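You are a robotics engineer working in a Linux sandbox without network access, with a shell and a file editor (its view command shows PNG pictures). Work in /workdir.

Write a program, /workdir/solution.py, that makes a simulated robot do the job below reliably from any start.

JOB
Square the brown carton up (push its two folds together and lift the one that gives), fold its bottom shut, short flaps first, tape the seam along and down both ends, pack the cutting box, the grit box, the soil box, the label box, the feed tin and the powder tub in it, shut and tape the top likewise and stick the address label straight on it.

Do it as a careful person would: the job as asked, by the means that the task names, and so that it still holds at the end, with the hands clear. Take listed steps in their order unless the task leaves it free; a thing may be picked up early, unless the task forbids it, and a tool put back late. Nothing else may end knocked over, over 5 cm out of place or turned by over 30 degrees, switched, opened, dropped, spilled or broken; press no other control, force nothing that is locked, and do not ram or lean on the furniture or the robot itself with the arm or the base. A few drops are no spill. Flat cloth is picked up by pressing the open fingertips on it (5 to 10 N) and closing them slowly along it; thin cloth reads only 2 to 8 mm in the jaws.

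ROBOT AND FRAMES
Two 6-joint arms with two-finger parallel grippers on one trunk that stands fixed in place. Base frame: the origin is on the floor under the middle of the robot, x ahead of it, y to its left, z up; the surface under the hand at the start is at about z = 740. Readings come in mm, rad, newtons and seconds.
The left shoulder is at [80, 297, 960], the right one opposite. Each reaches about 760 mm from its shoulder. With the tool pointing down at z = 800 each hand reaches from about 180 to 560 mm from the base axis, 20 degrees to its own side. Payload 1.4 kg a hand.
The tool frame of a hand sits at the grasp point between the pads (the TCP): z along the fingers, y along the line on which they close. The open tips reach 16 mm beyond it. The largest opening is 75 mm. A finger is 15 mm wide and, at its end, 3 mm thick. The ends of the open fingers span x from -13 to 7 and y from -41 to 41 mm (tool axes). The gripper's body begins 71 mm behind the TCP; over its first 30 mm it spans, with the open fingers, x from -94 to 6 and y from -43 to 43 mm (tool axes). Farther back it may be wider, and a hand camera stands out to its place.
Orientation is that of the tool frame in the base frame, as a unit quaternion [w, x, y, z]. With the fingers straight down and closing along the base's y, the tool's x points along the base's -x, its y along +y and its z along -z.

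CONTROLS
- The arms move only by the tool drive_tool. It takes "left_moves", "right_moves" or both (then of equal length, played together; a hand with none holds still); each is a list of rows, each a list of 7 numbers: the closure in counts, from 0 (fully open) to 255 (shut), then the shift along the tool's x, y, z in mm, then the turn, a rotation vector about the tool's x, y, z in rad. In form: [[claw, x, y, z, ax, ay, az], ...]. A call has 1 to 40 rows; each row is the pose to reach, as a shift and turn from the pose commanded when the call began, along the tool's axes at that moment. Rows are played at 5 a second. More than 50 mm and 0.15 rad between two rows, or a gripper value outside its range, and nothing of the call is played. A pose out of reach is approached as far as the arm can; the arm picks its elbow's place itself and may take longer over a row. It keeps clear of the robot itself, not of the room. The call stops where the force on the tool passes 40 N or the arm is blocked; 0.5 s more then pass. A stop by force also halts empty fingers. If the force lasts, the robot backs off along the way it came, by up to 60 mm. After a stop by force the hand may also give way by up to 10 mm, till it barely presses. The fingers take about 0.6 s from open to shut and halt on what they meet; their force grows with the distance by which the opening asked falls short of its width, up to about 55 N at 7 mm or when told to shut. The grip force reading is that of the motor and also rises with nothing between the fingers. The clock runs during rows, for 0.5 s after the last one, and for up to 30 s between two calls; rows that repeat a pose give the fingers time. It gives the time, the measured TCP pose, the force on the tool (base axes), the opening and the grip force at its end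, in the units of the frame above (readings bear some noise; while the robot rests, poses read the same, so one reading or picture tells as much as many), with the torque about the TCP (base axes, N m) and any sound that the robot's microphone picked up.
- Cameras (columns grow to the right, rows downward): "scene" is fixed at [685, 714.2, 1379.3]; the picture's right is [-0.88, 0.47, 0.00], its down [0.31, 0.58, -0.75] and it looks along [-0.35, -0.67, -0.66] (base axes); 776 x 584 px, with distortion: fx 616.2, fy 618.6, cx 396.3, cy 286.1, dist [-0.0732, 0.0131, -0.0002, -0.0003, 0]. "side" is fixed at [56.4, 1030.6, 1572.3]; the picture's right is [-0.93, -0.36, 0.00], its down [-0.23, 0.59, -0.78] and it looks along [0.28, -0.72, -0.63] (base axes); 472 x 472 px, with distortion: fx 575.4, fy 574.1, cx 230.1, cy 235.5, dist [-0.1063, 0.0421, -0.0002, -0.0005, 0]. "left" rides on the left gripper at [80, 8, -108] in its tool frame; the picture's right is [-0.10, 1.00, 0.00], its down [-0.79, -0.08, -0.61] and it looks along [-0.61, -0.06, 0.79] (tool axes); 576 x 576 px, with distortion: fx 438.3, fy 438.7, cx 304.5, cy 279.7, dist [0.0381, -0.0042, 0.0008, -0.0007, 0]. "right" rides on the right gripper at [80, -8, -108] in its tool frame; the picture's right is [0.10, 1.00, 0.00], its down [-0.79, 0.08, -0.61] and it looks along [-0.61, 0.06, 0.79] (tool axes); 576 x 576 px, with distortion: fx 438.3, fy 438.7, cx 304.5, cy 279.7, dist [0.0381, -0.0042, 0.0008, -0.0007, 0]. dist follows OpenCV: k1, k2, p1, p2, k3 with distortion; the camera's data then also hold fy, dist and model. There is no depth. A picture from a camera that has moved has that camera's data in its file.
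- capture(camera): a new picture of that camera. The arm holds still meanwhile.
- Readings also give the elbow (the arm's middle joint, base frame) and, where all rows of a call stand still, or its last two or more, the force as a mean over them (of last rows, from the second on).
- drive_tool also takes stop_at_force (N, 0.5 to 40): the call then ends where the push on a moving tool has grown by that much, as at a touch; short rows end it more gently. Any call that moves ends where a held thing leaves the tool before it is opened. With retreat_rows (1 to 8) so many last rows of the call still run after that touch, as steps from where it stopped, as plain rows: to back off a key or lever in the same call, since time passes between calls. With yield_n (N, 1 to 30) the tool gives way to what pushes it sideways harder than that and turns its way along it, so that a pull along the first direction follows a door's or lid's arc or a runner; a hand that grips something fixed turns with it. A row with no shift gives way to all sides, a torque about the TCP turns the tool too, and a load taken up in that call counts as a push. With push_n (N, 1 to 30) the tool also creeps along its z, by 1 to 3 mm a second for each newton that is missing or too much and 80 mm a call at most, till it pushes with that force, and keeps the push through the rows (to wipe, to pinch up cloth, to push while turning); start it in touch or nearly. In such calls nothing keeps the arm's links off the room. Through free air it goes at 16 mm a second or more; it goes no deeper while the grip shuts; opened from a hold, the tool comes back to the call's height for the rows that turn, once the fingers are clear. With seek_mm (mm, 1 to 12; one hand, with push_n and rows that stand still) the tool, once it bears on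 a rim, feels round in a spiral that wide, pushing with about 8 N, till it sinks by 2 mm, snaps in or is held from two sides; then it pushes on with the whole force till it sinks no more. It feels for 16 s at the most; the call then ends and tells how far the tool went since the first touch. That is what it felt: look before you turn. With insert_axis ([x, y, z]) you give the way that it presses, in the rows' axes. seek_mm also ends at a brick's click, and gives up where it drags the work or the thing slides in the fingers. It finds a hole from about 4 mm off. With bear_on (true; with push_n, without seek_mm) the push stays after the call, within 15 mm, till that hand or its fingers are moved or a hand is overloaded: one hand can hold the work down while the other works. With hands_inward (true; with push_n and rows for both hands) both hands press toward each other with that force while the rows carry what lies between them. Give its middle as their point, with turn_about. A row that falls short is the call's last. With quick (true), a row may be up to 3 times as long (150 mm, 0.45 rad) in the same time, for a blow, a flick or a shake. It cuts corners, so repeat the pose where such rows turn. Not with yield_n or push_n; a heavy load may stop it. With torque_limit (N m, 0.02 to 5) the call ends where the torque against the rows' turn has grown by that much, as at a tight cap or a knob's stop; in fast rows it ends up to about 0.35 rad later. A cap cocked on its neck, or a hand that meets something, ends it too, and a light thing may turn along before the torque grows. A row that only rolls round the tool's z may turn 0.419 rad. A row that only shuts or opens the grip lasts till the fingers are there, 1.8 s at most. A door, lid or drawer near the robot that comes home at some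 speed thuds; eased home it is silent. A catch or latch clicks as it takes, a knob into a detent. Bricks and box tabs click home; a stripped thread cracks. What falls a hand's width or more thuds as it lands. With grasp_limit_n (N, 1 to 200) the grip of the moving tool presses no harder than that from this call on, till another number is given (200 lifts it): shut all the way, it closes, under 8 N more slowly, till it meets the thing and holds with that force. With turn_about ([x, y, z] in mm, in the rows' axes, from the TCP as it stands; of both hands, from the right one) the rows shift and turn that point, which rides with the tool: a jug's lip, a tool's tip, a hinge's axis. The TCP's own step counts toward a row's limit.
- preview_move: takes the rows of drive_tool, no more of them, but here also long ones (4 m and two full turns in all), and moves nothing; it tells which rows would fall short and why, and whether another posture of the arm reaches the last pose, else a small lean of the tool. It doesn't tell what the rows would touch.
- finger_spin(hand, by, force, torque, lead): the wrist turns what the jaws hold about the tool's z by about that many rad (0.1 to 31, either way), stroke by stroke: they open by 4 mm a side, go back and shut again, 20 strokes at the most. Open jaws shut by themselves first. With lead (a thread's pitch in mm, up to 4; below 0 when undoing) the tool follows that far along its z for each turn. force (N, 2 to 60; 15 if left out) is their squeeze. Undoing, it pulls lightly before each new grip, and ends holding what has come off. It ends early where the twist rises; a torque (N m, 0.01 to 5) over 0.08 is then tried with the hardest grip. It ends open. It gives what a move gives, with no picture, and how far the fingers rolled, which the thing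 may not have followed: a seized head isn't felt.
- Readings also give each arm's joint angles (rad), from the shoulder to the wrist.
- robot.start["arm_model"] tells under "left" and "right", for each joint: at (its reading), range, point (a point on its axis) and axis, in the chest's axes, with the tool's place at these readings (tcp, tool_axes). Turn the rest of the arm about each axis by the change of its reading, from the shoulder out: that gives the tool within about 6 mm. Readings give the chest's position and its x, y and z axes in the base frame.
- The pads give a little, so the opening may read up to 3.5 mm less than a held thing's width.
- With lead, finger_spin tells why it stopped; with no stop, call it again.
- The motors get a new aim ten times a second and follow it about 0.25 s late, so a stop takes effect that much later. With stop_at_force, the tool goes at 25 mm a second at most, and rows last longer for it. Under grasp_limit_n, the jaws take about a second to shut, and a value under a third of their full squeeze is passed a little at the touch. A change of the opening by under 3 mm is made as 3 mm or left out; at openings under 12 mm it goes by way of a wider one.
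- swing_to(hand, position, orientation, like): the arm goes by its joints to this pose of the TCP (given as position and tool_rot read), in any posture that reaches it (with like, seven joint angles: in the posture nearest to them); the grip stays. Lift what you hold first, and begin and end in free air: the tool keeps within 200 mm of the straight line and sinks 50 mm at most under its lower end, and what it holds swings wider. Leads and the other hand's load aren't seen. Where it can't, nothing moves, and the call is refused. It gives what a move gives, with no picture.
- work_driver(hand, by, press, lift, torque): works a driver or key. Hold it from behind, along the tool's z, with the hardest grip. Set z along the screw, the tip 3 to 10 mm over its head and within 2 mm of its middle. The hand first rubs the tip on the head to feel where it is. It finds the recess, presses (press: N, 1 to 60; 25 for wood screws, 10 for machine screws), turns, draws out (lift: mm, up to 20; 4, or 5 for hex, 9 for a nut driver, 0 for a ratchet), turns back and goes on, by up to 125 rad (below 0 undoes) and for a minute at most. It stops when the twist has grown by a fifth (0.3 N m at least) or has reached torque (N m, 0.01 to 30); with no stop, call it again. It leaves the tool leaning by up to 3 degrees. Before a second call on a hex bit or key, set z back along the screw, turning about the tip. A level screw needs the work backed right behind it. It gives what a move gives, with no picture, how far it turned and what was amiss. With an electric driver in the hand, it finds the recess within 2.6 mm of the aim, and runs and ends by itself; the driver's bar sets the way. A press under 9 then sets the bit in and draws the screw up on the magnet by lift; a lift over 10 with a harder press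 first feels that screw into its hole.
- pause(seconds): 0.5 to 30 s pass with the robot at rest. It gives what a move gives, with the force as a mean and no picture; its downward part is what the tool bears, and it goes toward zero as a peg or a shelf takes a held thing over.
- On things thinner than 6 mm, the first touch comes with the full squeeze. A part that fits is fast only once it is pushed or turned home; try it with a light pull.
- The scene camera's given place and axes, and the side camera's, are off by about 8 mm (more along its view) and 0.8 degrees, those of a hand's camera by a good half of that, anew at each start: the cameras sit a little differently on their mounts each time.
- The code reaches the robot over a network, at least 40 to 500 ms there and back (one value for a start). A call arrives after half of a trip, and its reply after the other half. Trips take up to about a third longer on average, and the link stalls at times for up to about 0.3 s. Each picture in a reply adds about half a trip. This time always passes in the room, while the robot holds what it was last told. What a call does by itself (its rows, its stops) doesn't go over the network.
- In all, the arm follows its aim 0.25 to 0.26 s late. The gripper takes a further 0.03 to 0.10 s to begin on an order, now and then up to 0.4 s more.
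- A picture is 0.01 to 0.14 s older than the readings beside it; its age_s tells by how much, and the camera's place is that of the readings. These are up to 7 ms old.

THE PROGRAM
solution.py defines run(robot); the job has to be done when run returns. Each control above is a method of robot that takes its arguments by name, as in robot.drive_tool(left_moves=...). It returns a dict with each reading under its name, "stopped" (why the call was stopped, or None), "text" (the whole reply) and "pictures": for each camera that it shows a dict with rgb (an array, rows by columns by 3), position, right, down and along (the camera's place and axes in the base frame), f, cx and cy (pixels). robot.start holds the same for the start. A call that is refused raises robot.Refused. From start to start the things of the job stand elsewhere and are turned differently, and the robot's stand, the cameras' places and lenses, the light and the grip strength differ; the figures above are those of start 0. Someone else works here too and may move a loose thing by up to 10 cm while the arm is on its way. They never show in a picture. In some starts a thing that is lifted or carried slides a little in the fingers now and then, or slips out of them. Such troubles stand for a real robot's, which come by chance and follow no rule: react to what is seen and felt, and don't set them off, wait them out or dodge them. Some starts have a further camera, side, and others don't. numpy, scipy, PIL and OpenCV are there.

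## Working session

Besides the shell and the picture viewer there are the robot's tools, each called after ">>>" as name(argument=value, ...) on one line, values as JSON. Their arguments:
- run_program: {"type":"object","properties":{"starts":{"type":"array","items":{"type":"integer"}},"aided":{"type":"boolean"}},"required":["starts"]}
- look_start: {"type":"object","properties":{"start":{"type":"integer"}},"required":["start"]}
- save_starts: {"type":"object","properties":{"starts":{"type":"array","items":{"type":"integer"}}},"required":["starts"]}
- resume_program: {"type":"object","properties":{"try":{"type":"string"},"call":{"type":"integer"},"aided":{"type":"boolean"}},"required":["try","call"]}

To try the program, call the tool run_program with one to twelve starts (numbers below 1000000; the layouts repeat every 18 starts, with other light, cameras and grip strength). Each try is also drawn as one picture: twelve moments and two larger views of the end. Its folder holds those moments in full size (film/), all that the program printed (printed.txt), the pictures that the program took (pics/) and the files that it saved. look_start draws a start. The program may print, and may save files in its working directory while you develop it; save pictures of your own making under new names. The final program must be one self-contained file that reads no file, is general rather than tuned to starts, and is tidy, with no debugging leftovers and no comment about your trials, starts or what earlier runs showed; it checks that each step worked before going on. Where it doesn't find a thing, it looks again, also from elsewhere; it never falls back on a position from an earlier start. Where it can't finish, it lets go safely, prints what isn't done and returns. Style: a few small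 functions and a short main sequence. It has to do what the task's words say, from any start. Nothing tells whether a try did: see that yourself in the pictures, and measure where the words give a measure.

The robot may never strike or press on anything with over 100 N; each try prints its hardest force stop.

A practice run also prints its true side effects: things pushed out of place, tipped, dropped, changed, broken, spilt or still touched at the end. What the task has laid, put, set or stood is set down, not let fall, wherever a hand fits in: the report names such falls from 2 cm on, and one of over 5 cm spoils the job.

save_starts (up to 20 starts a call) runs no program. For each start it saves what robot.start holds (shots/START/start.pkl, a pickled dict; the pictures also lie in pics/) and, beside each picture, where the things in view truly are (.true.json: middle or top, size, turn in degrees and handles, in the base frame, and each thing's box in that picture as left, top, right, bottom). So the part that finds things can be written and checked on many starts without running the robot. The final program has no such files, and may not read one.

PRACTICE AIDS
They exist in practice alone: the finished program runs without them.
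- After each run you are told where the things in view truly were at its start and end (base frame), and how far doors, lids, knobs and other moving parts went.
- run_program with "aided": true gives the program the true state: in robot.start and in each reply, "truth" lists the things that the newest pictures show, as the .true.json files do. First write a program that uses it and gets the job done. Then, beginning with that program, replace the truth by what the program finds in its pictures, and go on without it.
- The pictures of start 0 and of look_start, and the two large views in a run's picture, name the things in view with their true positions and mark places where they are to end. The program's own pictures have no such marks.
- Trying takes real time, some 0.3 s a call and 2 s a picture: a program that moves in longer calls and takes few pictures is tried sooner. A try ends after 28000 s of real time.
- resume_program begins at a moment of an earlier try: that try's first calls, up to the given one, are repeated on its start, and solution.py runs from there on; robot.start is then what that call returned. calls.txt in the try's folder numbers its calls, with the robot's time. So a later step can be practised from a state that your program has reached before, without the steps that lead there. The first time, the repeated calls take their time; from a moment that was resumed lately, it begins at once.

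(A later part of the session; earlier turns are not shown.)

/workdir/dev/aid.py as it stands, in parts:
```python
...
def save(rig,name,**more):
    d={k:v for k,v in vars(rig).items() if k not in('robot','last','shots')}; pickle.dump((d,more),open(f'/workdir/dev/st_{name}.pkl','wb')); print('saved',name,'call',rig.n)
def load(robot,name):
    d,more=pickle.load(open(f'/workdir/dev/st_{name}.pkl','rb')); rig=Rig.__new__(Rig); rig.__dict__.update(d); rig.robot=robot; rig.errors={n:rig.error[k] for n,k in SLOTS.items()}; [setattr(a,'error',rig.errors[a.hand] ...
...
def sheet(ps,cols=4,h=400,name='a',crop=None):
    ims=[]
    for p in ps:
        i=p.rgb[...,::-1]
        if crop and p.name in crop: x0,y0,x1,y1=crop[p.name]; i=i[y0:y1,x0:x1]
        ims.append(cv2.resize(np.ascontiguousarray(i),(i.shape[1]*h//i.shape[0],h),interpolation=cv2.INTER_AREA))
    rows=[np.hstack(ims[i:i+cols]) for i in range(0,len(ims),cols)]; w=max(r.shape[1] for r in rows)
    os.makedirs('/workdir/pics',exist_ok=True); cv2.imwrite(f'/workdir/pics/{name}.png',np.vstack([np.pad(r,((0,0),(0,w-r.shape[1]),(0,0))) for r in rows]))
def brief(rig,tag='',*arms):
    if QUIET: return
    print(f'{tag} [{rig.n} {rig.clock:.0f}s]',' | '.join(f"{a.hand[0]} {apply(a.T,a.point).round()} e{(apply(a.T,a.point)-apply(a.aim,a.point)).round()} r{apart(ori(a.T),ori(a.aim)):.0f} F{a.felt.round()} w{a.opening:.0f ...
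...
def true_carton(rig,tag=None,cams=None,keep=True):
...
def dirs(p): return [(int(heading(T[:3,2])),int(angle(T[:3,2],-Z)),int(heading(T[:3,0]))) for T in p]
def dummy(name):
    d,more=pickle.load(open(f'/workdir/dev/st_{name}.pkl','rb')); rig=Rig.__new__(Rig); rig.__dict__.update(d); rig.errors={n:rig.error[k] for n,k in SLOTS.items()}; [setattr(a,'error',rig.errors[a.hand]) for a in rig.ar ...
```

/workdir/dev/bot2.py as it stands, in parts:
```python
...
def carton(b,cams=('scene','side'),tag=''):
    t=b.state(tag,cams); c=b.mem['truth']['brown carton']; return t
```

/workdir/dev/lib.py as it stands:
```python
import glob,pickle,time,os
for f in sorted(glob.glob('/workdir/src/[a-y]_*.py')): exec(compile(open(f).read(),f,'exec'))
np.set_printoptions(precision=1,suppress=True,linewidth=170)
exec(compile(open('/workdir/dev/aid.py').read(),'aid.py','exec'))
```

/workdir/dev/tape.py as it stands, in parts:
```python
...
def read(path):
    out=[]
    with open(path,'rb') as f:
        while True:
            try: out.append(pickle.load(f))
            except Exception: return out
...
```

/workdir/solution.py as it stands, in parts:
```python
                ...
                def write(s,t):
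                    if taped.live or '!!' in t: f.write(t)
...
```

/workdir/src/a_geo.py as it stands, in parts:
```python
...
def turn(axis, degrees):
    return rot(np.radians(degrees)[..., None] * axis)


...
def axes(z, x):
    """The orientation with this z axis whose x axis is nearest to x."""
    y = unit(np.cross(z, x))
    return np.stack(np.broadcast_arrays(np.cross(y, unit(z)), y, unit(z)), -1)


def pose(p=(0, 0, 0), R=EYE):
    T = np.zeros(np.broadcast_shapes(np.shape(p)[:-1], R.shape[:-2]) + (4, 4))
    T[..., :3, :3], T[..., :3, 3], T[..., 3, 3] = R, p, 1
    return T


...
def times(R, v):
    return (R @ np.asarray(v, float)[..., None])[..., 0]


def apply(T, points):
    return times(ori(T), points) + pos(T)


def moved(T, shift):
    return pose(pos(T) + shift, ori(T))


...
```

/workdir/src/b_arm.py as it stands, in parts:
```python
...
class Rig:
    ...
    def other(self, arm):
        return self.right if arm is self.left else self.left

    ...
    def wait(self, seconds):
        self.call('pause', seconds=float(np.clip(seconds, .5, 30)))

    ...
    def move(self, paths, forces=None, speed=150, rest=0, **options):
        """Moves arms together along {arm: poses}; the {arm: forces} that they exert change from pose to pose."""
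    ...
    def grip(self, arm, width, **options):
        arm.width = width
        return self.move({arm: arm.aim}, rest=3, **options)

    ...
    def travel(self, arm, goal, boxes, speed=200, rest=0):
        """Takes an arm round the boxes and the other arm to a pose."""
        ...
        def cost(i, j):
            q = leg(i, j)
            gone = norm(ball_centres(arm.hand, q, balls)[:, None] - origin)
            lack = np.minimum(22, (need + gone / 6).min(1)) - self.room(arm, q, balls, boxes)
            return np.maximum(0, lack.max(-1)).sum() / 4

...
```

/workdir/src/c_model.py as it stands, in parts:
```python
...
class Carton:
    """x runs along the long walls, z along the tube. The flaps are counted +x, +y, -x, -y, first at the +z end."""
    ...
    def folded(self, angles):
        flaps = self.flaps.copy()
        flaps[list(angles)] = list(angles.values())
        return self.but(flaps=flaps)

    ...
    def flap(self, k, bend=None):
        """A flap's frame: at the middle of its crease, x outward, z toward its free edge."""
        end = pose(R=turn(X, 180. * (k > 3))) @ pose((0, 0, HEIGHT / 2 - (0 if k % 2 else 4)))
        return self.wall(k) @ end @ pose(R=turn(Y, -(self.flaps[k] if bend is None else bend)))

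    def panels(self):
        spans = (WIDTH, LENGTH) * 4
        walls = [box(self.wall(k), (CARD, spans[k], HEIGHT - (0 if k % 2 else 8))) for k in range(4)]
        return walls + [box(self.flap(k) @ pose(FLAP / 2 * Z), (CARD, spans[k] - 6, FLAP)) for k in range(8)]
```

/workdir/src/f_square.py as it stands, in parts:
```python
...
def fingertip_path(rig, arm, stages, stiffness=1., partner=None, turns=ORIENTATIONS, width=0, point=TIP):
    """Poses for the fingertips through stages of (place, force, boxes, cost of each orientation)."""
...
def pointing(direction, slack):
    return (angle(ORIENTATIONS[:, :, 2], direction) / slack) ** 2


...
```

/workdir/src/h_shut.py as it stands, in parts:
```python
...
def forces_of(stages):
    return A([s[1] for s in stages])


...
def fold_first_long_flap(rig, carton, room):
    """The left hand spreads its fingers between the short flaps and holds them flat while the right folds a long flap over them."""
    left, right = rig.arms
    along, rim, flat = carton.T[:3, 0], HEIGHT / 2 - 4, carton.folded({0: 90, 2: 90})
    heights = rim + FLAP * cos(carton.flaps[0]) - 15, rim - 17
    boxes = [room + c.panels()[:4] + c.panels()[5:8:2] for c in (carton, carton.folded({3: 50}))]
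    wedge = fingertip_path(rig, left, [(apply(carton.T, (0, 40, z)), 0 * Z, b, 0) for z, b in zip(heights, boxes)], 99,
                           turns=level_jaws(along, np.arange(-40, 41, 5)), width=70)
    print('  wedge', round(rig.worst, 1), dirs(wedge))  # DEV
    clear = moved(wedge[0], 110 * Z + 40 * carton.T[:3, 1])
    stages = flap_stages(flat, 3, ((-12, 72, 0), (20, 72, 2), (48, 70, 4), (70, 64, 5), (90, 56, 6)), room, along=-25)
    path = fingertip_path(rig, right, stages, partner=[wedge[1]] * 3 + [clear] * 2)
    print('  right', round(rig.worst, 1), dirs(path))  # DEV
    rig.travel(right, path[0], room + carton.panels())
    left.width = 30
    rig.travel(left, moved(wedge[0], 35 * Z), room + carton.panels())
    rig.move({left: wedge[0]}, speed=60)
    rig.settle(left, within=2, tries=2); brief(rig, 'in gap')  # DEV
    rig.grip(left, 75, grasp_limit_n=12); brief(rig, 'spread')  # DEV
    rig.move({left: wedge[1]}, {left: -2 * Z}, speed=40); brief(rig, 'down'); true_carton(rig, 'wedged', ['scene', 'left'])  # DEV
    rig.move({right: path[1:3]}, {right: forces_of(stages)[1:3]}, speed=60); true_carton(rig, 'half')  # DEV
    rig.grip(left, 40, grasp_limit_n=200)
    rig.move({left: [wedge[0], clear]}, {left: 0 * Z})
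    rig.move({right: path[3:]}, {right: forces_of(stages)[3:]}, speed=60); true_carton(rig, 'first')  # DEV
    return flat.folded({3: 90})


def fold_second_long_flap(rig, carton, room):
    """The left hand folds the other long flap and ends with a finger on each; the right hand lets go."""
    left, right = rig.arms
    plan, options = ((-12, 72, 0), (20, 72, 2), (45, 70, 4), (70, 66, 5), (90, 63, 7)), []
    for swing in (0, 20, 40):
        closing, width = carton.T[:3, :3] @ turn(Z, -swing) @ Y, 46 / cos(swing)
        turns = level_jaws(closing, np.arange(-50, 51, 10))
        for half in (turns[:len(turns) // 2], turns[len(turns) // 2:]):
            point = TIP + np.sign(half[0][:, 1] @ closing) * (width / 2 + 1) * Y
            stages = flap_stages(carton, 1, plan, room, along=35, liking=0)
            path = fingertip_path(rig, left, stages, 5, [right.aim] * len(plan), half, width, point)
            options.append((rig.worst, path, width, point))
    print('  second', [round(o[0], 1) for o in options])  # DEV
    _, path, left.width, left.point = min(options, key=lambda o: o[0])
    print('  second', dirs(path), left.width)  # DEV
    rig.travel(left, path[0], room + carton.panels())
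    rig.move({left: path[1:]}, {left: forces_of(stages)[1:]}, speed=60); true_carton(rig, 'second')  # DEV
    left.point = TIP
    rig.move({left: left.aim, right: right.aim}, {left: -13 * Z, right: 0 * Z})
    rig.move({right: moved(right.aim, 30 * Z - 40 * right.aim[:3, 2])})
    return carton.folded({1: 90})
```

>>> resume_program(try="044_start0", call=148, aided=true)

```text
start 0: the program ran to its end; ended at 292 s after 27 calls; force stops 0; side effects: pk carton back bottom is still touched; picture: runs/047_start0/film.png
truly, at the start (base frame, mm): brown carton middle [429.0, 21.0, 742.0], turned -90.0 degrees; cutting box middle [272.0, 385.0, 760.0], turned 95.0 degrees; brown carton inside top [384.0, 21.0, 828.0], turned -90.0 degrees; grit box middle [316.0, 240.0, 759.0], turned 174.0 degrees; soil box middle [412.0, 363.0, 760.0], turned -18.0 degrees; label box middle [443.0, 209.0, 752.0], turned 26.0 degrees; feed tin middle [526.0, 367.0, 759.0], turned 14.0 degrees; powder tub middle [561.0, 184.0, 760.0], turned 93.0 degrees; address label middle [611.0, -191.0, 815.0], turned -98.0 degrees; brown carton front bottom flap middle [335.0, 22.0, 742.0], turned to 0.0 degrees (shut 90.0, open 0.0); brown carton left bottom flap middle [339.0, 57.0, 749.0], turned to 0.0 degrees (shut 90.0, open 0.0); brown carton back bottom flap middle [334.0, -148.0, 752.0], turned to 0.0 degrees (shut 90.0, open 0.0); brown carton left wall middle [429.0, 56.0, 749.0], turned to 2.0 degrees (shut 90.0, open 0.0); brown carton back wall middle [428.0, -149.0, 752.0], turned to 178.0 degrees (shut 90.0, open 0.0); brown carton left top flap middle [519.0, 56.0, 749.0], turned to 0.0 degrees (shut 90.0, open 0.0); brown carton front top flap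 middle [523.0, 21.0, 742.0], turned to 0.0 degrees (shut 90.0, open 0.0)
truly, at the end (base frame, mm): brown carton middle [379.0, -42.0, 876.0], turned -11.0 degrees; cutting box middle [272.0, 385.0, 760.0], turned 95.0 degrees; brown carton inside top [397.0, 43.0, 921.0], turned -11.0 degrees; grit box middle [316.0, 240.0, 759.0], turned 174.0 degrees; soil box middle [412.0, 363.0, 760.0], turned -18.0 degrees; label box middle [443.0, 209.0, 752.0], turned 26.0 degrees; feed tin middle [526.0, 367.0, 759.0], turned 14.0 degrees; powder tub middle [561.0, 184.0, 760.0], turned 93.0 degrees; address label middle [611.0, -191.0, 815.0], turned -98.0 degrees; brown carton front bottom flap middle [380.0, -42.0, 970.0], turned to 0.7 degrees (shut 90.0, open 0.0); brown carton right bottom flap middle [477.0, 28.0, 933.0], turned to 76.8 degrees (shut 90.0, open 0.0); brown carton back bottom flap middle [418.0, 127.0, 970.0], turned to 0.5 degrees (shut 90.0, open 0.0); brown carton left bottom flap middle [320.0, 57.0, 933.0], turned to 76.5 degrees (shut 90.0, open 0.0); brown carton back wall middle [418.0, 127.0, 876.0], turned to 91.5 degrees (shut 90.0, open 0.0); brown carton right wall middle [518.0, 19.0, 876.0], turned to 88.5 degrees (shut 90.0, open 0.0); brown carton left wall middle [279.0, 67.0, 876.0], turned to 88.5 degrees (shut 90.0, open 0.0)
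truly, parts that move: brown carton front bottom flap turns from 90 (shut) to 0 (open) degrees: 0 at the start, -1.3 to 11.6 on the way, 0.7 at the end; brown carton left bottom flap turns from 90 (shut) to 0 (open) degrees: 0 at the start, 0 to 78.3 on the way, 76.5 at the end; brown carton back bottom flap turns from 90 (shut) to 0 (open) degrees: 0 at the start, -1.4 to 12.9 on the way, 0.5 at the end; brown carton left wall turns from 90 (shut) to 0 (open) degrees: 2 at the start, 2 to 90 on the way, 88.5 at the end; brown carton back wall turns from 90 (shut) to 0 (open) degrees: 178 at the start, 90 to 178 on the way, 91.5 at the end; brown carton left top flap turns from 90 (shut) to 0 (open) degrees: 0 at the start, 0 to 0.2 on the way, 0.2 at the end; brown carton front top flap turns from 90 (shut) to 0 (open) degrees: 0 at the start, -0.1 to 18.2 on the way, 6.2 at the end; brown carton right bottom flap turns from 90 (shut) to 0 (open) degrees: 77.7 at the start, 76.8 to 79 on the way, 76.8 at the end
```

```bash
cd /workdir; cat dev/log*.txt
```

```text
tape 075801_0 replays 0
start [150 258s] at [407. -29. 876.] x [100.  -1.  -0.] z [  0.   0. 100.] corner 88 [78. -1. 77. -1.  0.  2.  0.  2.]
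[[  1.    0.    0.  406.9]
 [ -0.    1.    0.  -29.4]
 [ -0.   -0.    1.  876.4]
 [  0.    0.    0.    1. ]]
  wedge 2.5 [(-90, 14, 89), (-90, 14, 89)]
  right 0.3 [(72, 24, 111), (72, 24, 111), (72, 24, 111), (72, 24, 111), (72, 24, 111)]
in gap [155 269s] l [420.  12. 980.] e[12.  1. 53.] r8 F[-2. 13. 25.] w30 | r [ 382. -149.  989.] e[  4. -17.  -8.] r5 F[-2. -8.  0.] w0
spread [156 270s] l [441.  11. 984.] e[34.  0. 58.] r12 F[ 3. 11. 26.] w74 | r [ 382. -150.  988.] e[  4. -18.  -8.] r5 F[-2. -6.  1.] w0
down [157 272s] l [441.  10. 983.] e[34. -1. 77.] r13 F[ 0. 16. 29.] w74 | r [ 382. -150.  989.] e[  4. -18.  -8.] r5 F[-3. -6. -0.] w0
wedged [159 272s] at [409. -70. 876.] x [100.  -8.   0.] z [ -0.  -0. 100.] corner 90 [78. 10. 77.  4.  0.  2.  0.  7.]
half [162 275s] at [410. -46. 876.] x [100.  -8.   0.] z [  0.   1. 100.] corner 90 [78. 12. 78. 10.  0.  2.  0. -0.]
first [167 280s] at [404.  33. 876.] x [ 99. -13.   0.] z [ -0.  -0. 100.] corner 89 [77.  1. 76.  1.  0.  2.  0.  6.]
  second [np.float64(38.8), np.float64(95.7), np.float64(27.0), np.float64(179.0), np.float64(21.1), np.float64(257.0)]
  second [(-40, 19, 139), (-40, 19, 139), (-40, 19, 139), (-40, 29, 139), (-40, 49, 139)] 60.048735309284815
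second [171 289s] at [404.  33. 876.] x [ 99. -13.   0.] z [ -0.  -0. 100.] corner 89 [77.  1. 76.  1.  0.  2.  0.  6.]
held [173 292s] l [435.  32. 951.] e[10. 62. 22.] r8 F[-1.  0. -0.] w60 | r [374. -97. 979.] e[  1. -22. -16.] r5 F[-1.  0. -2.] w0
held [175 292s] at [399.  43. 876.] x [ 98. -20.  -0.] z [  0.  -0. 100.] corner 88 [77.  0. 76.  1.  0.  2.  0.  6.]
saved held call 175
```

View /workdir/pics/a.png

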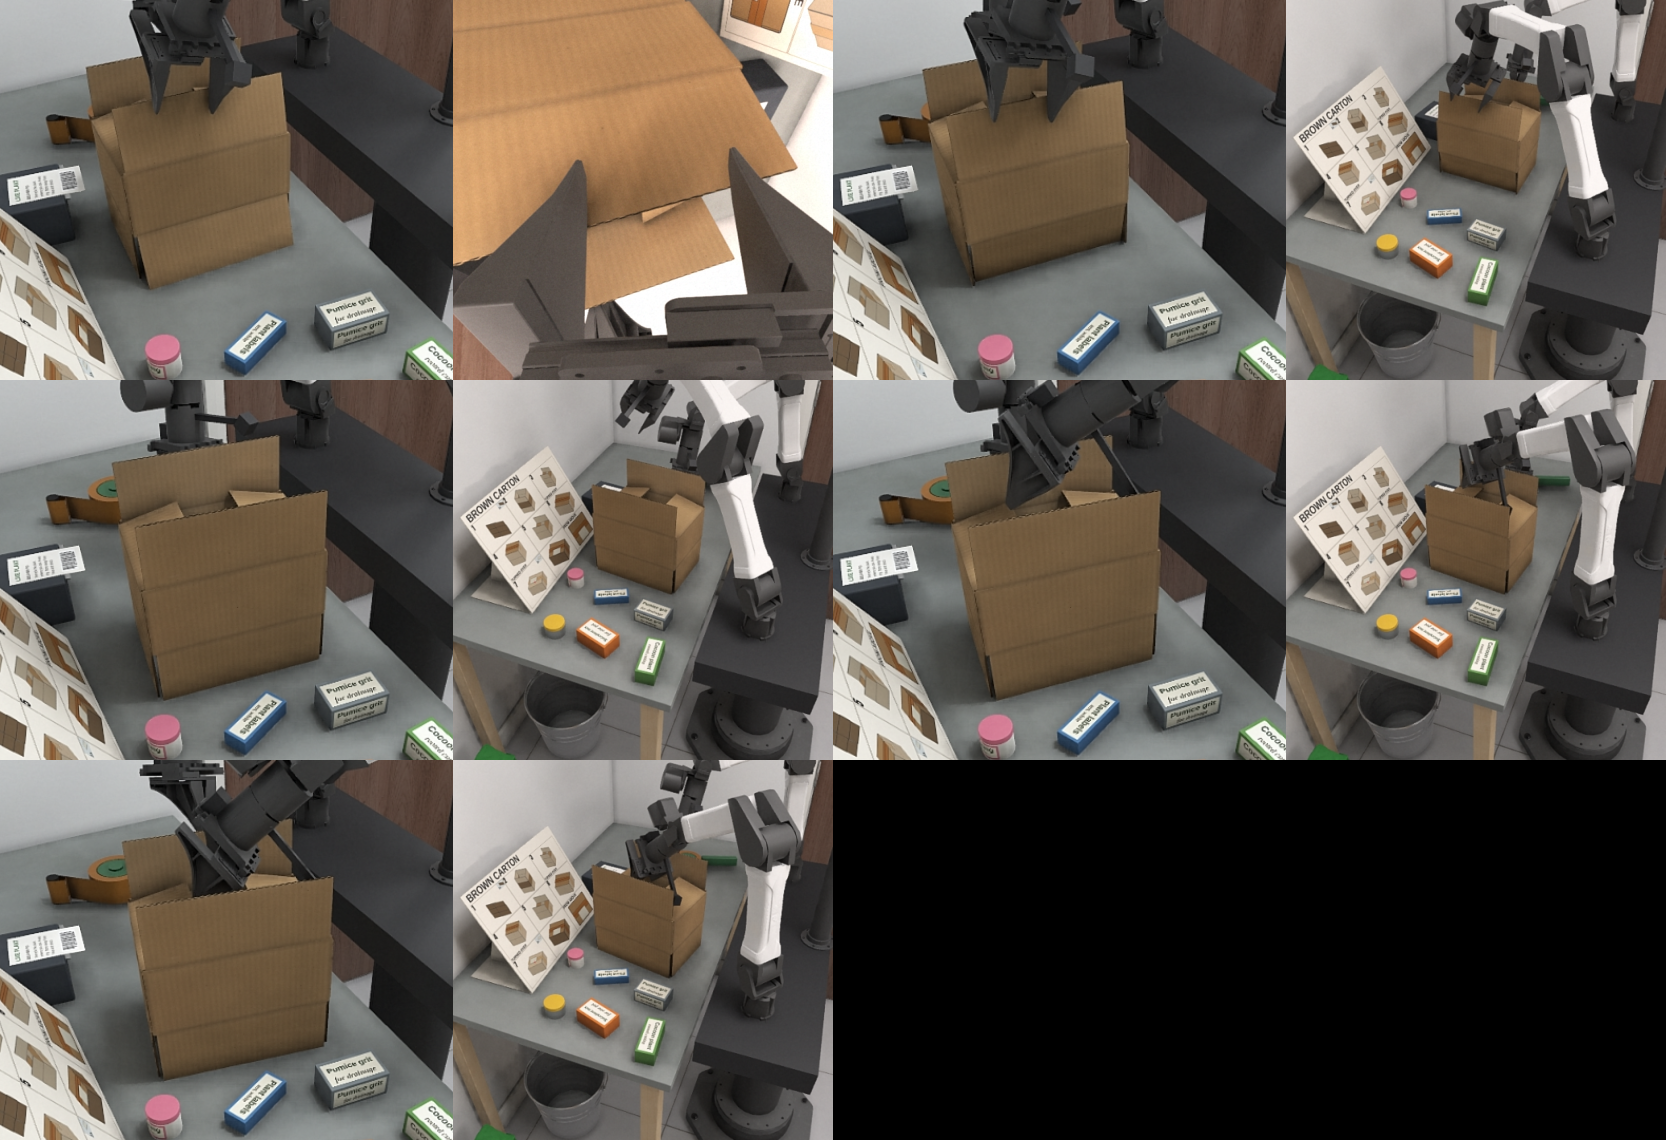

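```bash
cd /workdir/dev; cat > t1.py <<'E'
from lib import *
rig,m=dummy('short2'); c=Carton(pose((406.9,-29.4,876.4)),88,[78,-1,77,-1,0,2,0,2]); room=m.room
def mv(paths,forces=None,**k):
    for a,p in paths.items():
        p=np.reshape(p,(-1,4,4)); print(a.hand,len(p)); 
        if len(p)>3: print(apply(p,TIP)[::max(1,len(p)//14)].round().tolist())
        a.aim=p[-1]
    if rig.left in paths: raise SystemExit
rig.move=mv
print(rig.left.aim.round(2),rig.left.force,rig.left.unsure)
fold_first_long_flap(rig,c,room)
E
python3 t1.py; cat ../runs/047_start0/calls.txt | tail -28 | head -10
```

```text
[[  -0.8   -0.2    0.5  243.7]
 [  -0.2    1.     0.1  339. ]
 [  -0.5    0.    -0.8 1064.3]
 [   0.     0.     0.     1. ]] [0. 0. 0.] False
  wedge 2.4 [(-90, 15, 90), (-90, 15, 90)]
  right 0.3 [(72, 24, 111), (72, 24, 111), (72, 24, 111), (72, 24, 111), (72, 24, 111)]
right 37
[[257.0, -336.0, 1051.0], [266.0, -326.0, 1049.0], [274.0, -316.0, 1047.0], [283.0, -305.0, 1045.0], [291.0, -295.0, 1043.0], [299.0, -284.0, 1041.0], [306.0, -273.0, 1039.0], [314.0, -261.0, 1037.0], [321.0, -250.0, 1034.0], [328.0, -238.0, 1032.0], [335.0, -227.0, 1029.0], [341.0, -215.0, 1026.0], [347.0, -203.0, 1023.0], [353.0, -192.0, 1019.0], [359.0, -180.0, 1016.0], [365.0, -168.0, 1012.0], [370.0, -156.0, 1007.0], [374.0, -145.0, 1002.0], [379.0, -133.0, 997.0]]
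left 40
[[253.0, 341.0, 1059.0], [254.0, 341.0, 1074.0], [254.0, 341.0, 1088.0], [254.0, 341.0, 1102.0], [253.0, 341.0, 1115.0], [263.0, 337.0, 1121.0], [282.0, 327.0, 1120.0], [301.0, 315.0, 1118.0], [320.0, 300.0, 1114.0], [338.0, 284.0, 1109.0], [354.0, 265.0, 1102.0], [370.0, 244.0, 1093.0], [384.0, 221.0, 1083.0], [396.0, 196.0, 1071.0], [405.0, 170.0, 1058.0], [412.0, 143.0, 1044.0], [416.0, 114.0, 1028.0], [418.0, 85.0, 1010.0], [416.0, 55.0, 991.0], [411.0, 25.0, 971.0]]
148 257.8 s capture
149 258.3 s capture
150 258.5 s capture
151 261.7 s drive_tool
152 265.6 s drive_tool
153 266.9 s drive_tool
154 267.9 s drive_tool
155 268.9 s drive_tool
156 270.5 s drive_tool
157 271.8 s drive_tool
```

```bash
cd /workdir; python3 - <<'E'
s=open('src/b_arm.py').read()
s=s.replace("return np.maximum(0, lack.max(-1)).sum() / 4","return ((np.maximum(0, lack.max(-1)) / 7) ** 3).sum()")
open('src/b_arm.py','w').write(s)
s=open('src/h_shut.py').read()
s=s.replace("""    rig.travel(left, moved(wedge[0], 35 * Z), room + carton.panels())
    rig.move({left: wedge[0]}, speed=60)
""","""    rig.travel(left, moved(wedge[0], 115 * Z), room + carton.panels())
    rig.move({left: wedge[0]}, speed=90)
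""")
s=s.replace("""    print('  second', [round(o[0], 1) for o in options])  # DEV""","""    print('  second', np.round([o[0] for o in options], 1))  # DEV""")
open('src/h_shut.py','w').write(s)
E
cat > dev/exp.py <<'E'
from lib import *
REPLAY=False
def run(robot):
    rig,m=load(robot,'short2'); room=m.room; c=true_carton(rig,'start')
    c=fold_first_long_flap(rig,c,room); brief(rig,'first'); save(rig,'first',c=c,room=room)
    sheet(rig.shots[2:],3,380,crop={'scene':(130,40,560,400)})
E
rm -f dev/log*
```

```text
(no output)
```

>>> resume_program(try="044_start0", call=148, aided=true)

```text
start 0: the program ran to its end; ended at 281 s after 19 calls; force stops 0; side effects: none; picture: runs/048_start0/film.png
truly, at the start (base frame, mm): brown carton middle [429.0, 21.0, 742.0], turned -90.0 degrees; cutting box middle [272.0, 385.0, 760.0], turned 95.0 degrees; brown carton inside top [384.0, 21.0, 828.0], turned -90.0 degrees; grit box middle [316.0, 240.0, 759.0], turned 174.0 degrees; soil box middle [412.0, 363.0, 760.0], turned -18.0 degrees; label box middle [443.0, 209.0, 752.0], turned 26.0 degrees; feed tin middle [526.0, 367.0, 759.0], turned 14.0 degrees; powder tub middle [561.0, 184.0, 760.0], turned 93.0 degrees; address label middle [611.0, -191.0, 815.0], turned -98.0 degrees; brown carton front bottom flap middle [335.0, 22.0, 742.0], turned to 0.0 degrees (shut 90.0, open 0.0); brown carton left bottom flap middle [339.0, 57.0, 749.0], turned to 0.0 degrees (shut 90.0, open 0.0); brown carton back bottom flap middle [334.0, -148.0, 752.0], turned to 0.0 degrees (shut 90.0, open 0.0); brown carton left wall middle [429.0, 56.0, 749.0], turned to 2.0 degrees (shut 90.0, open 0.0); brown carton back wall middle [428.0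, -149.0, 752.0], turned to 178.0 degrees (shut 90.0, open 0.0); brown carton left top flap middle [519.0, 56.0, 749.0], turned to 0.0 degrees (shut 90.0, open 0.0); brown carton front top flap middle [523.0, 21.0, 742.0], turned to 0.0 degrees (shut 90.0, open 0.0)
truly, at the end (base frame, mm): brown carton middle [387.0, -55.0, 876.0], turned -8.0 degrees; cutting box middle [272.0, 385.0, 760.0], turned 95.0 degrees; brown carton inside top [398.0, 31.0, 921.0], turned -8.0 degrees; grit box middle [316.0, 240.0, 759.0], turned 174.0 degrees; soil box middle [412.0, 363.0, 760.0], turned -18.0 degrees; label box middle [443.0, 209.0, 752.0], turned 26.0 degrees; feed tin middle [526.0, 367.0, 759.0], turned 14.0 degrees; powder tub middle [561.0, 184.0, 760.0], turned 93.0 degrees; address label middle [611.0, -191.0, 815.0], turned -98.0 degrees; brown carton front bottom flap middle [387.0, -54.0, 970.0], turned to 1.5 degrees (shut 90.0, open 0.0); brown carton left bottom flap middle [321.0, 40.0, 934.0], turned to 75.9 degrees (shut 90.0, open 0.0); brown carton back bottom flap middle [414.0, 117.0, 970.0], turned to -1.2 degrees (shut 90.0, open 0.0); brown carton right bottom flap middle [480.0, 21.0, 933.0], turned to 76.5 degrees (shut 90.0, open 0.0); brown carton left wall middle [280.0, 47.0, 876.0], turned to 88.5 degrees (shut 90.0, open 0.0); brown carton right wall middle [521.0, 15.0, 876.0], turned to 88.5 degrees (shut 90.0, open 0.0); brown carton left top flap middle [280.0, 47.0, 787.0], turned to 0.2 degrees (shut 90.0, open 0.0)
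truly, parts that move: brown carton front bottom flap turns from 90 (shut) to 0 (open) degrees: 0 at the start, -1.3 to 2.5 on the way, 1.5 at the end; brown carton left bottom flap turns from 90 (shut) to 0 (open) degrees: 0 at the start, 0 to 77.3 on the way, 75.9 at the end; brown carton back bottom flap turns from 90 (shut) to 0 (open) degrees: 0 at the start, -1.4 to 0 on the way, -1.2 at the end; brown carton left wall turns from 90 (shut) to 0 (open) degrees: 2 at the start, 2 to 88.6 on the way, 88.5 at the end; brown carton back wall turns from 90 (shut) to 0 (open) degrees: 178 at the start, 91.4 to 178 on the way, 91.4 at the end; brown carton left top flap turns from 90 (shut) to 0 (open) degrees: 0 at the start, 0 to 0.2 on the way, 0.2 at the end; brown carton front top flap turns from 90 (shut) to 0 (open) degrees: 0 at the start, -1.6 to 1.8 on the way, -1.6 at the end; brown carton right bottom flap turns from 90 (shut) to 0 (open) degrees: 77.7 at the start, 66.5 to 77.7 on the way, 76.5 at the end
```

```bash
cd /workdir; cat dev/log*.txt
```

```text
tape 080439_0 replays 0
start [150 258s] at [407. -29. 876.] x [100.  -1.  -0.] z [  0.   0. 100.] corner 88 [78. -1. 77. -1.  0.  2.  0.  2.]
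  wedge 2.5 [(-90, 14, 89), (-90, 14, 89)]
  right 0.3 [(72, 24, 111), (72, 24, 111), (72, 24, 111), (72, 24, 111), (72, 24, 111)]
in gap [155 270s] l [409.   9. 931.] e[ 2. -2.  4.] r1 F[-4.  2. -0.] w30 | r [ 376. -131.  996.] e[-2.  1. -1.] r0 F[-3. -1. -1.] w0
spread [156 272s] l [410.   8. 947.] e[ 3. -2. 20.] r3 F[-3.  2.  3.] w74 | r [ 376. -131.  996.] e[-2.  1. -1.] r0 F[-2. -1. -1.] w0
down [157 273s] l [411.   8. 940.] e[ 4. -3. 34.] r4 F[-1. -1. 17.] w71 | r [ 376. -131.  996.] e[-2.  1. -1.] r0 F[-2. -1. -0.] w0
wedged [159 273s] at [403. -29. 876.] x [100.   1.  -0.] z [  0.  -0. 100.] corner 88 [70. -1. 72. -1.  0. -0.  0.  2.]
half [162 276s] at [404.  -4. 875.] x [100.   1.   0.] z [ -0.   2. 100.] corner 88 [71. -1. 72.  2.  0. 15.  0.  2.]
first [167 281s] at [401.  31. 876.] x [ 99. -13.   0.] z [ -0.  -0. 100.] corner 88 [76. -1. 76.  2.  0. 15.  0. -2.]
first [167 281s] l [ 450.   21. 1042.] e[ 42. -30.   6.] r11 F[ 1. -2.  1.] w40 | r [366. -74. 902.] e[-12. -15. -27.] r6 F[-0.  0.  1.] w0
saved first call 167
```

View /workdir/pics/a.png

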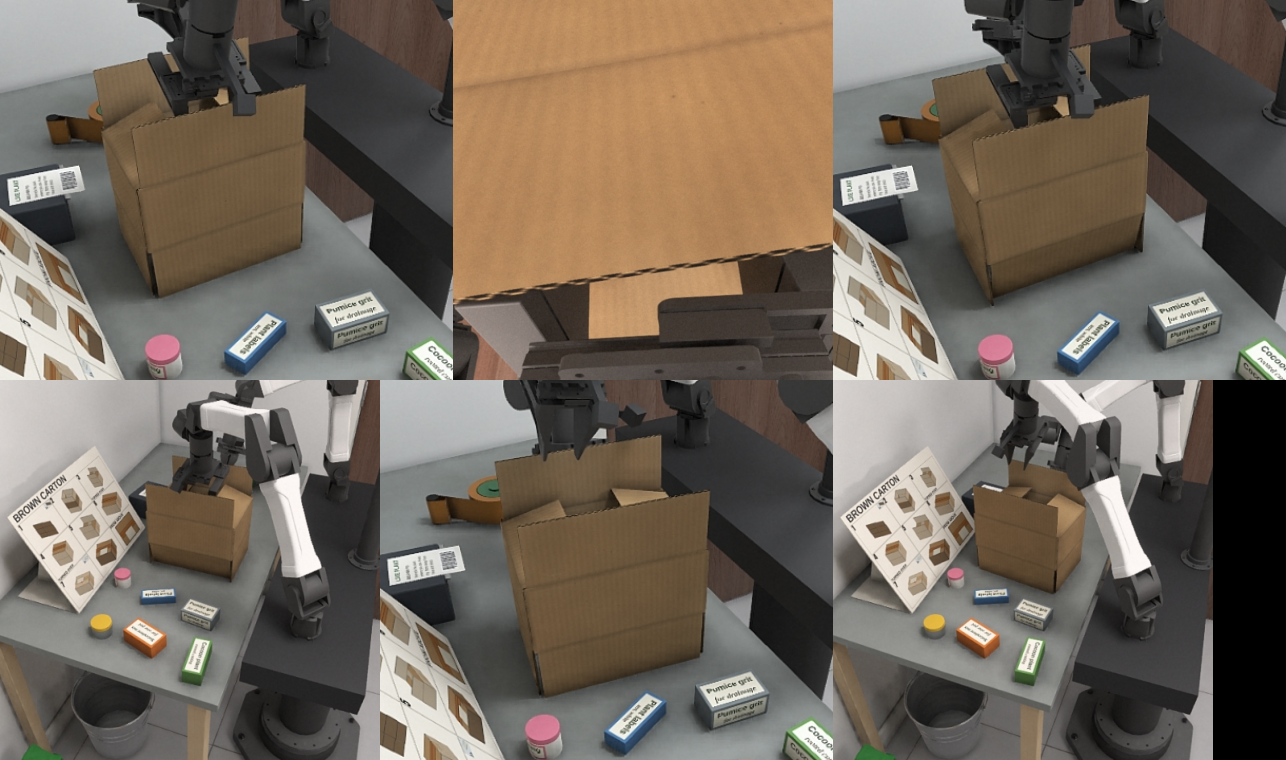

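```bash
cd /workdir; python3 - <<'E'
s=open('src/h_shut.py').read()
s=s.replace("- 15, rim - 17","- 15, rim - 28").replace("(0, 40, z)","(0, 60, z)").replace("width=70)","width=60)")
s=s.replace("rig.grip(left, 75, grasp_limit_n=12)","rig.grip(left, 60)").replace("rig.grip(left, 40, grasp_limit_n=200)","rig.grip(left, 30)")
s=s.replace("{left: -2 * Z}, speed=40","{left: -4 * Z}, speed=40").replace("110 * Z + 40 * carton.T[:3, 1])","115 * Z + 15 * carton.T[:3, 1])")
s=s.replace("rig.move({left: [wedge[0], clear]}, {left: 0 * Z})","rig.move({left: [moved(wedge[0], 60 * Z), clear]}, {left: 0 * Z})")
s=s.replace("rig.move({right: path[1:3]}, {right: forces_of(stages)[1:3]}, speed=60);","rig.move({right: path[1:3]}, {right: forces_of(stages)[1:3]}, speed=60); brief(rig, 'half');")
open('src/h_shut.py','w').write(s)
E
rm -f dev/log*
```

```text
(no output)
```

>>> resume_program(try="044_start0", call=148, aided=true)

```text
start 0: the program ran to its end; ended at 281 s after 20 calls; force stops 0; side effects: none; picture: runs/049_start0/film.png
truly, at the start (base frame, mm): brown carton middle [429.0, 21.0, 742.0], turned -90.0 degrees; cutting box middle [272.0, 385.0, 760.0], turned 95.0 degrees; brown carton inside top [384.0, 21.0, 828.0], turned -90.0 degrees; grit box middle [316.0, 240.0, 759.0], turned 174.0 degrees; soil box middle [412.0, 363.0, 760.0], turned -18.0 degrees; label box middle [443.0, 209.0, 752.0], turned 26.0 degrees; feed tin middle [526.0, 367.0, 759.0], turned 14.0 degrees; powder tub middle [561.0, 184.0, 760.0], turned 93.0 degrees; address label middle [611.0, -191.0, 815.0], turned -98.0 degrees; brown carton front bottom flap middle [335.0, 22.0, 742.0], turned to 0.0 degrees (shut 90.0, open 0.0); brown carton left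 bottom flap middle [339.0, 57.0, 749.0], turned to 0.0 degrees (shut 90.0, open 0.0); brown carton back bottom flap middle [334.0, -148.0, 752.0], turned to 0.0 degrees (shut 90.0, open 0.0); brown carton left wall middle [429.0, 56.0, 749.0], turned to 2.0 degrees (shut 90.0, open 0.0); brown carton back wall middle [428.0, -149.0, 752.0], turned to 178.0 degrees (shut 90.0, open 0.0); brown carton left top flap middle [519.0, 56.0, 749.0], turned to 0.0 degrees (shut 90.0, open 0.0); brown carton front top flap middle [523.0, 21.0, 742.0], turned to 0.0 degrees (shut 90.0, open 0.0)
truly, at the end (base frame, mm): brown carton middle [380.0, -59.0, 876.0], turned -13.0 degrees; cutting box middle [272.0, 385.0, 760.0], turned 95.0 degrees; brown carton inside top [400.0, 26.0, 921.0], turned -13.0 degrees; grit box middle [316.0, 240.0, 759.0], turned 174.0 degrees; soil box middle [412.0, 363.0, 760.0], turned -18.0 degrees; label box middle [443.0, 209.0, 752.0], turned 26.0 degrees; feed tin middle [526.0, 367.0, 759.0], turned 14.0 degrees; powder tub middle [561.0, 184.0, 760.0], turned 93.0 degrees; address label middle [611.0, -191.0, 815.0], turned -98.0 degrees; brown carton front bottom flap middle [380.0, -58.0, 970.0], turned to 0.9 degrees (shut 90.0, open 0.0); brown carton right bottom flap middle [477.0, 8.0, 932.0], turned to 77.6 degrees (shut 90.0, open 0.0); brown carton left bottom flap middle [322.0, 44.0, 933.0], turned to 77.3 degrees (shut 90.0, open 0.0); brown carton back bottom flap middle [419.0, 111.0, 970.0], turned to -1.1 degrees (shut 90.0, open 0.0); brown carton left wall middle [281.0, 54.0, 876.0], turned to 90.2 degrees (shut 90.0, open 0.0); brown carton right wall middle [518.0, -1.0, 876.0], turned to 90.2 degrees (shut 90.0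, open 0.0); brown carton left top flap middle [281.0, 54.0, 787.0], turned to 0.2 degrees (shut 90.0, open 0.0)
truly, parts that move: brown carton front bottom flap turns from 90 (shut) to 0 (open) degrees: 0 at the start, -1.3 to 1.8 on the way, 0.9 at the end; brown carton left bottom flap turns from 90 (shut) to 0 (open) degrees: 0 at the start, 0 to 101.5 on the way, 77.3 at the end; brown carton back bottom flap turns from 90 (shut) to 0 (open) degrees: 0 at the start, -1.4 to 0 on the way, -1.1 at the end; brown carton left wall turns from 90 (shut) to 0 (open) degrees: 2 at the start, 2 to 90.2 on the way, 90.2 at the end; brown carton back wall turns from 90 (shut) to 0 (open) degrees: 178 at the start, 89.8 to 178 on the way, 89.8 at the end; brown carton left top flap turns from 90 (shut) to 0 (open) degrees: 0 at the start, 0 to 0.2 on the way, 0.2 at the end; brown carton front top flap turns from 90 (shut) to 0 (open) degrees: 0 at the start, 0 to 1.8 on the way, 0.4 at the end; brown carton right bottom flap turns from 90 (shut) to 0 (open) degrees: 77.7 at the start, 77.6 to 103.4 on the way, 77.6 at the end
```

```bash
cd /workdir; cat dev/log*.txt
```

```text
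tape 080603_0 replays 0
start [150 258s] at [407. -29. 876.] x [100.  -1.  -0.] z [  0.   0. 100.] corner 88 [78. -1. 77. -1.  0.  2.  0.  2.]
  wedge 3.4 [(-90, 4, 89), (-90, 4, 89)]
  right 0.4 [(60, 35, 115), (60, 35, 115), (60, 35, 115), (60, 35, 115), (72, 24, 111)]
  > 152 ['left hand out of reach, approached as far as the arm can: row 15 (row 15: joint 4 at its end (1 is at the shoulder); short by 3. [([2.0, -2.0, 1.0], [-40.0, 49.0, 21.0, 85.0, -3.0, 48.0])]
in gap [156 270s] l [407.  32. 925.] e[-0.  1. -1.] r0 F[ 1. -2.  1.] w30 | r [ 381. -131. 1001.] e[3. 1. 4.] r1 F[-0. -1.  1.] w0
spread [157 272s] l [406.  32. 923.] e[-1.  2. -3.] r1 F[-1.  2.  0.] w60 | r [ 381. -131. 1001.] e[3. 1. 4.] r1 F[ 0. -0.  1.] w0
down [158 273s] l [405.  32. 889.] e[-3.  1. -6.] r1 F[1. 1. 0.] w58 | r [ 381. -131. 1001.] e[3. 1. 4.] r1 F[-1. -0.  1.] w0
wedged [160 273s] at [401. -26. 882.] x [100.   3.  -4.] z [  4.  -1. 100.] corner 88 [101.  -1.  77.  -1.   0.  -0.   0.   2.]
half [161 276s] l [402.  58. 890.] e[-6. 27. -5.] r5 F[0. 6. 0.] w59 | r [378. -81. 963.] e[ -0. -16. -12.] r5 F[ 1. -8.  4.] w0
half [163 276s] at [397.  -1. 892.] x [100.  -2.   0.] z [ 0. 23. 97.] corner 88 [103.  -1. 101.   2.   0.   2.   0.   2.]
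first [168 281s] at [399.  26. 876.] x [ 97. -23.  -0.] z [  0.  -0. 100.] corner 90 [78. -1. 77.  1.  0.  2.  0.  0.]
first [168 281s] l [ 470.   -9. 1029.] e[ 62. -55. -12.] r20 F[-2.  1. -0.] w30 | r [364. -73. 902.] e[-14. -13. -26.] r6 F[-4. -0.  0.] w0
saved first call 168
```

View /workdir/pics/a.png

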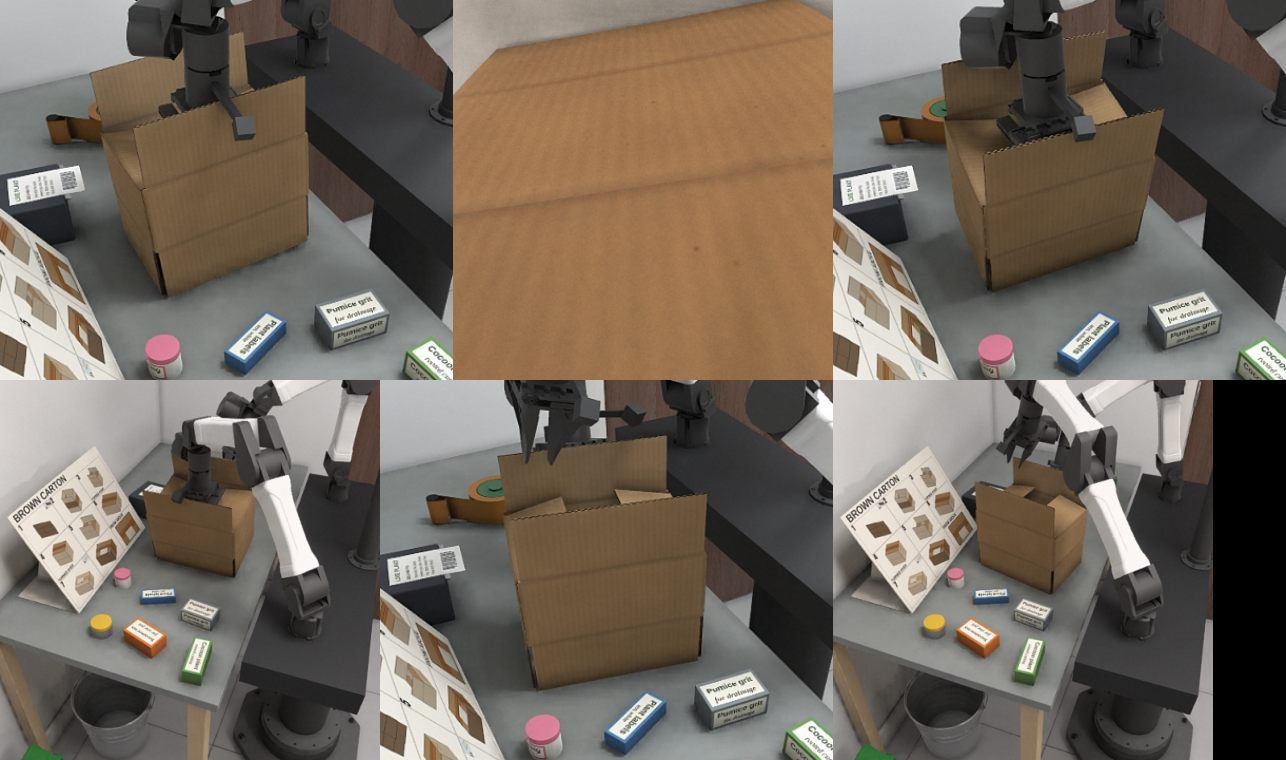

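```bash
cd /workdir; cat > src/h_shut.py <<'E'


# ---------------------------------------------------------------- folding an end shut

def level_jaws(closing, leans):
    """Orientations that point down, close along the given level directions and lean round them."""
    closing = np.reshape(closing, (-1, 1, 3))
    z = times(rot(np.radians(leans)[:, None] * closing), -Z)
    return np.concatenate([axes(z, np.cross(way * closing, z)).reshape(-1, 3, 3) for way in (1, -1)])


def flap_stages(carton, ks, k, plan, room, liking=None):
    """Stages for a fingertip on flap k while the flaps ks follow a plan of (bend, distance from the crease, force, offset)."""
    stages = []
    for bend, radius, force, offset in plan:
        now = carton.folded({j: bend for j in ks})
        F = now.flap(k)
        stages.append((apply(F, (CARD / 2, offset, radius)), -force * F[:3, 0], room + now.panels(),
                       pointing(-F[:3, 0] - 1.2 * Z, 45) if liking is None else liking))
    return stages


def forces_of(stages):
    return A([s[1] for s in stages])


def fold_short_flaps(rig, carton, room, bend):
    """Both hands press the short flaps in past flat and hold them there until the creases have set."""
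    plan = [(carton.flaps[[0, 2]].min() - 12, 72, 0, 0), (20, 72, 2, 0), (45, 70, 4, 0), (70, 66, 5, 0), (95, 62, 5, 0)]
    plan = plan[:1] + [p for p in plan[1:] if p[0] > plan[0][0] + 15] + [((95 + bend) / 2, 58, 5, 0), (bend, 54, 5, 0)]
    options = []
    for ks in ((0, 2), (2, 0)):
        stages = {arm: flap_stages(carton, ks, k, plan, room) for arm, k in zip(rig.arms, ks)}
        paths, worst = {}, []
        for arm in rig.arms * 2:
            paths[arm] = fingertip_path(rig, arm, stages[arm], partner=paths.get(rig.other(arm)))
            worst.append(rig.worst)
        options.append((max(worst[2:]), paths, stages))
        print('  short', ks, np.round(worst, 1), [dirs(p) for p in paths.values()])  # DEV
    _, paths, stages = min(options, key=lambda o: o[0])
    for arm in rig.arms:
        arm.width, arm.point = 0, TIP
        rig.travel(arm, paths[arm][0], room + carton.panels())
    rig.move(paths, {arm: forces_of(stages[arm]) for arm in rig.arms}, speed=60)
    rig.wait(10); brief(rig, 'short held'); true_carton(rig, 'short held')  # DEV
    back = [i for i, p in enumerate(plan[:-1]) if p[0] > 50][::-1]
    rig.move({arm: paths[arm][back] for arm in rig.arms}, {arm: 0 * Z for arm in rig.arms}, speed=80)
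    rig.move({arm: moved(arm.aim, 70 * Z) for arm in rig.arms})
    return carton.folded({0: bend - 48, 2: bend - 48})


def fold_long_flaps(rig, carton, room):
    """Both hands fold the long flaps; then the left spreads its fingers over the seam and holds them alone."""
    left, right = rig.arms
    plan = ((-12, 72, 0, 0), (20, 72, 2, 0), (45, 70, 4, 0), (70, 66, 5, 25), (90, 62, 7, 50))
    stages = {arm: flap_stages(carton, (1, 3), k, plan, room) for arm, k in zip(rig.arms, (1, 3))}
    turns = level_jaws(times(ori(carton.T) @ turn(Z, A([-45, -30, -15, 0, 15, 30])), Y), np.arange(-50, 51, 10))
    stages[left] = [s[:3] + (0,) for s in stages[left]]
    paths = {left: None}
    for _ in range(2):
        paths[right] = fingertip_path(rig, right, stages[right], partner=paths[left]); w = rig.worst  # DEV
        paths[left] = fingertip_path(rig, left, stages[left], 3, paths[right], turns)
    print('  long', round(w, 1), dirs(paths[right]), round(rig.worst, 1), dirs(paths[left]))  # DEV
    for arm in rig.arms:
        arm.width, arm.point = 0, TIP
        rig.travel(arm, paths[arm][0], room + carton.panels())
    rig.move(paths, {arm: forces_of(stages[arm]) for arm in rig.arms}, speed=60); brief(rig, 'long'); true_carton(rig, 'long')  # DEV
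    closing = left.aim[:3, 1] * np.sign(left.aim[:3, 1] @ carton.T[:3, 1])
    left.width = 46 / (closing @ carton.T[:3, 1])
    rig.move({left: moved(left.aim, -left.width / 2 * closing)}, speed=40, rest=2)
    rig.move({left: left.aim, right: right.aim}, {left: -13 * Z, right: 0 * Z})
    rig.move({right: moved(right.aim, 30 * Z - 40 * right.aim[:3, 2])})
    return carton.folded({0: 90, 1: 90, 2: 90, 3: 90})
E
cat > dev/exp.py <<'E'
from lib import *
REPLAY=False
def run(robot):
    rig,m=load(robot,'short2'); room=m.room; c=true_carton(rig,'start')
    c=fold_short_flaps(rig,c,room,142); c=true_carton(rig,'short')
    c=fold_long_flaps(rig,c,room); brief(rig,'held'); true_carton(rig,'held'); save(rig,'held',c=c,room=room)
    sheet(rig.shots[2:],4,300,crop={'scene':(130,40,560,400)})
E
rm -f dev/log*
```

```text
(no output)
```

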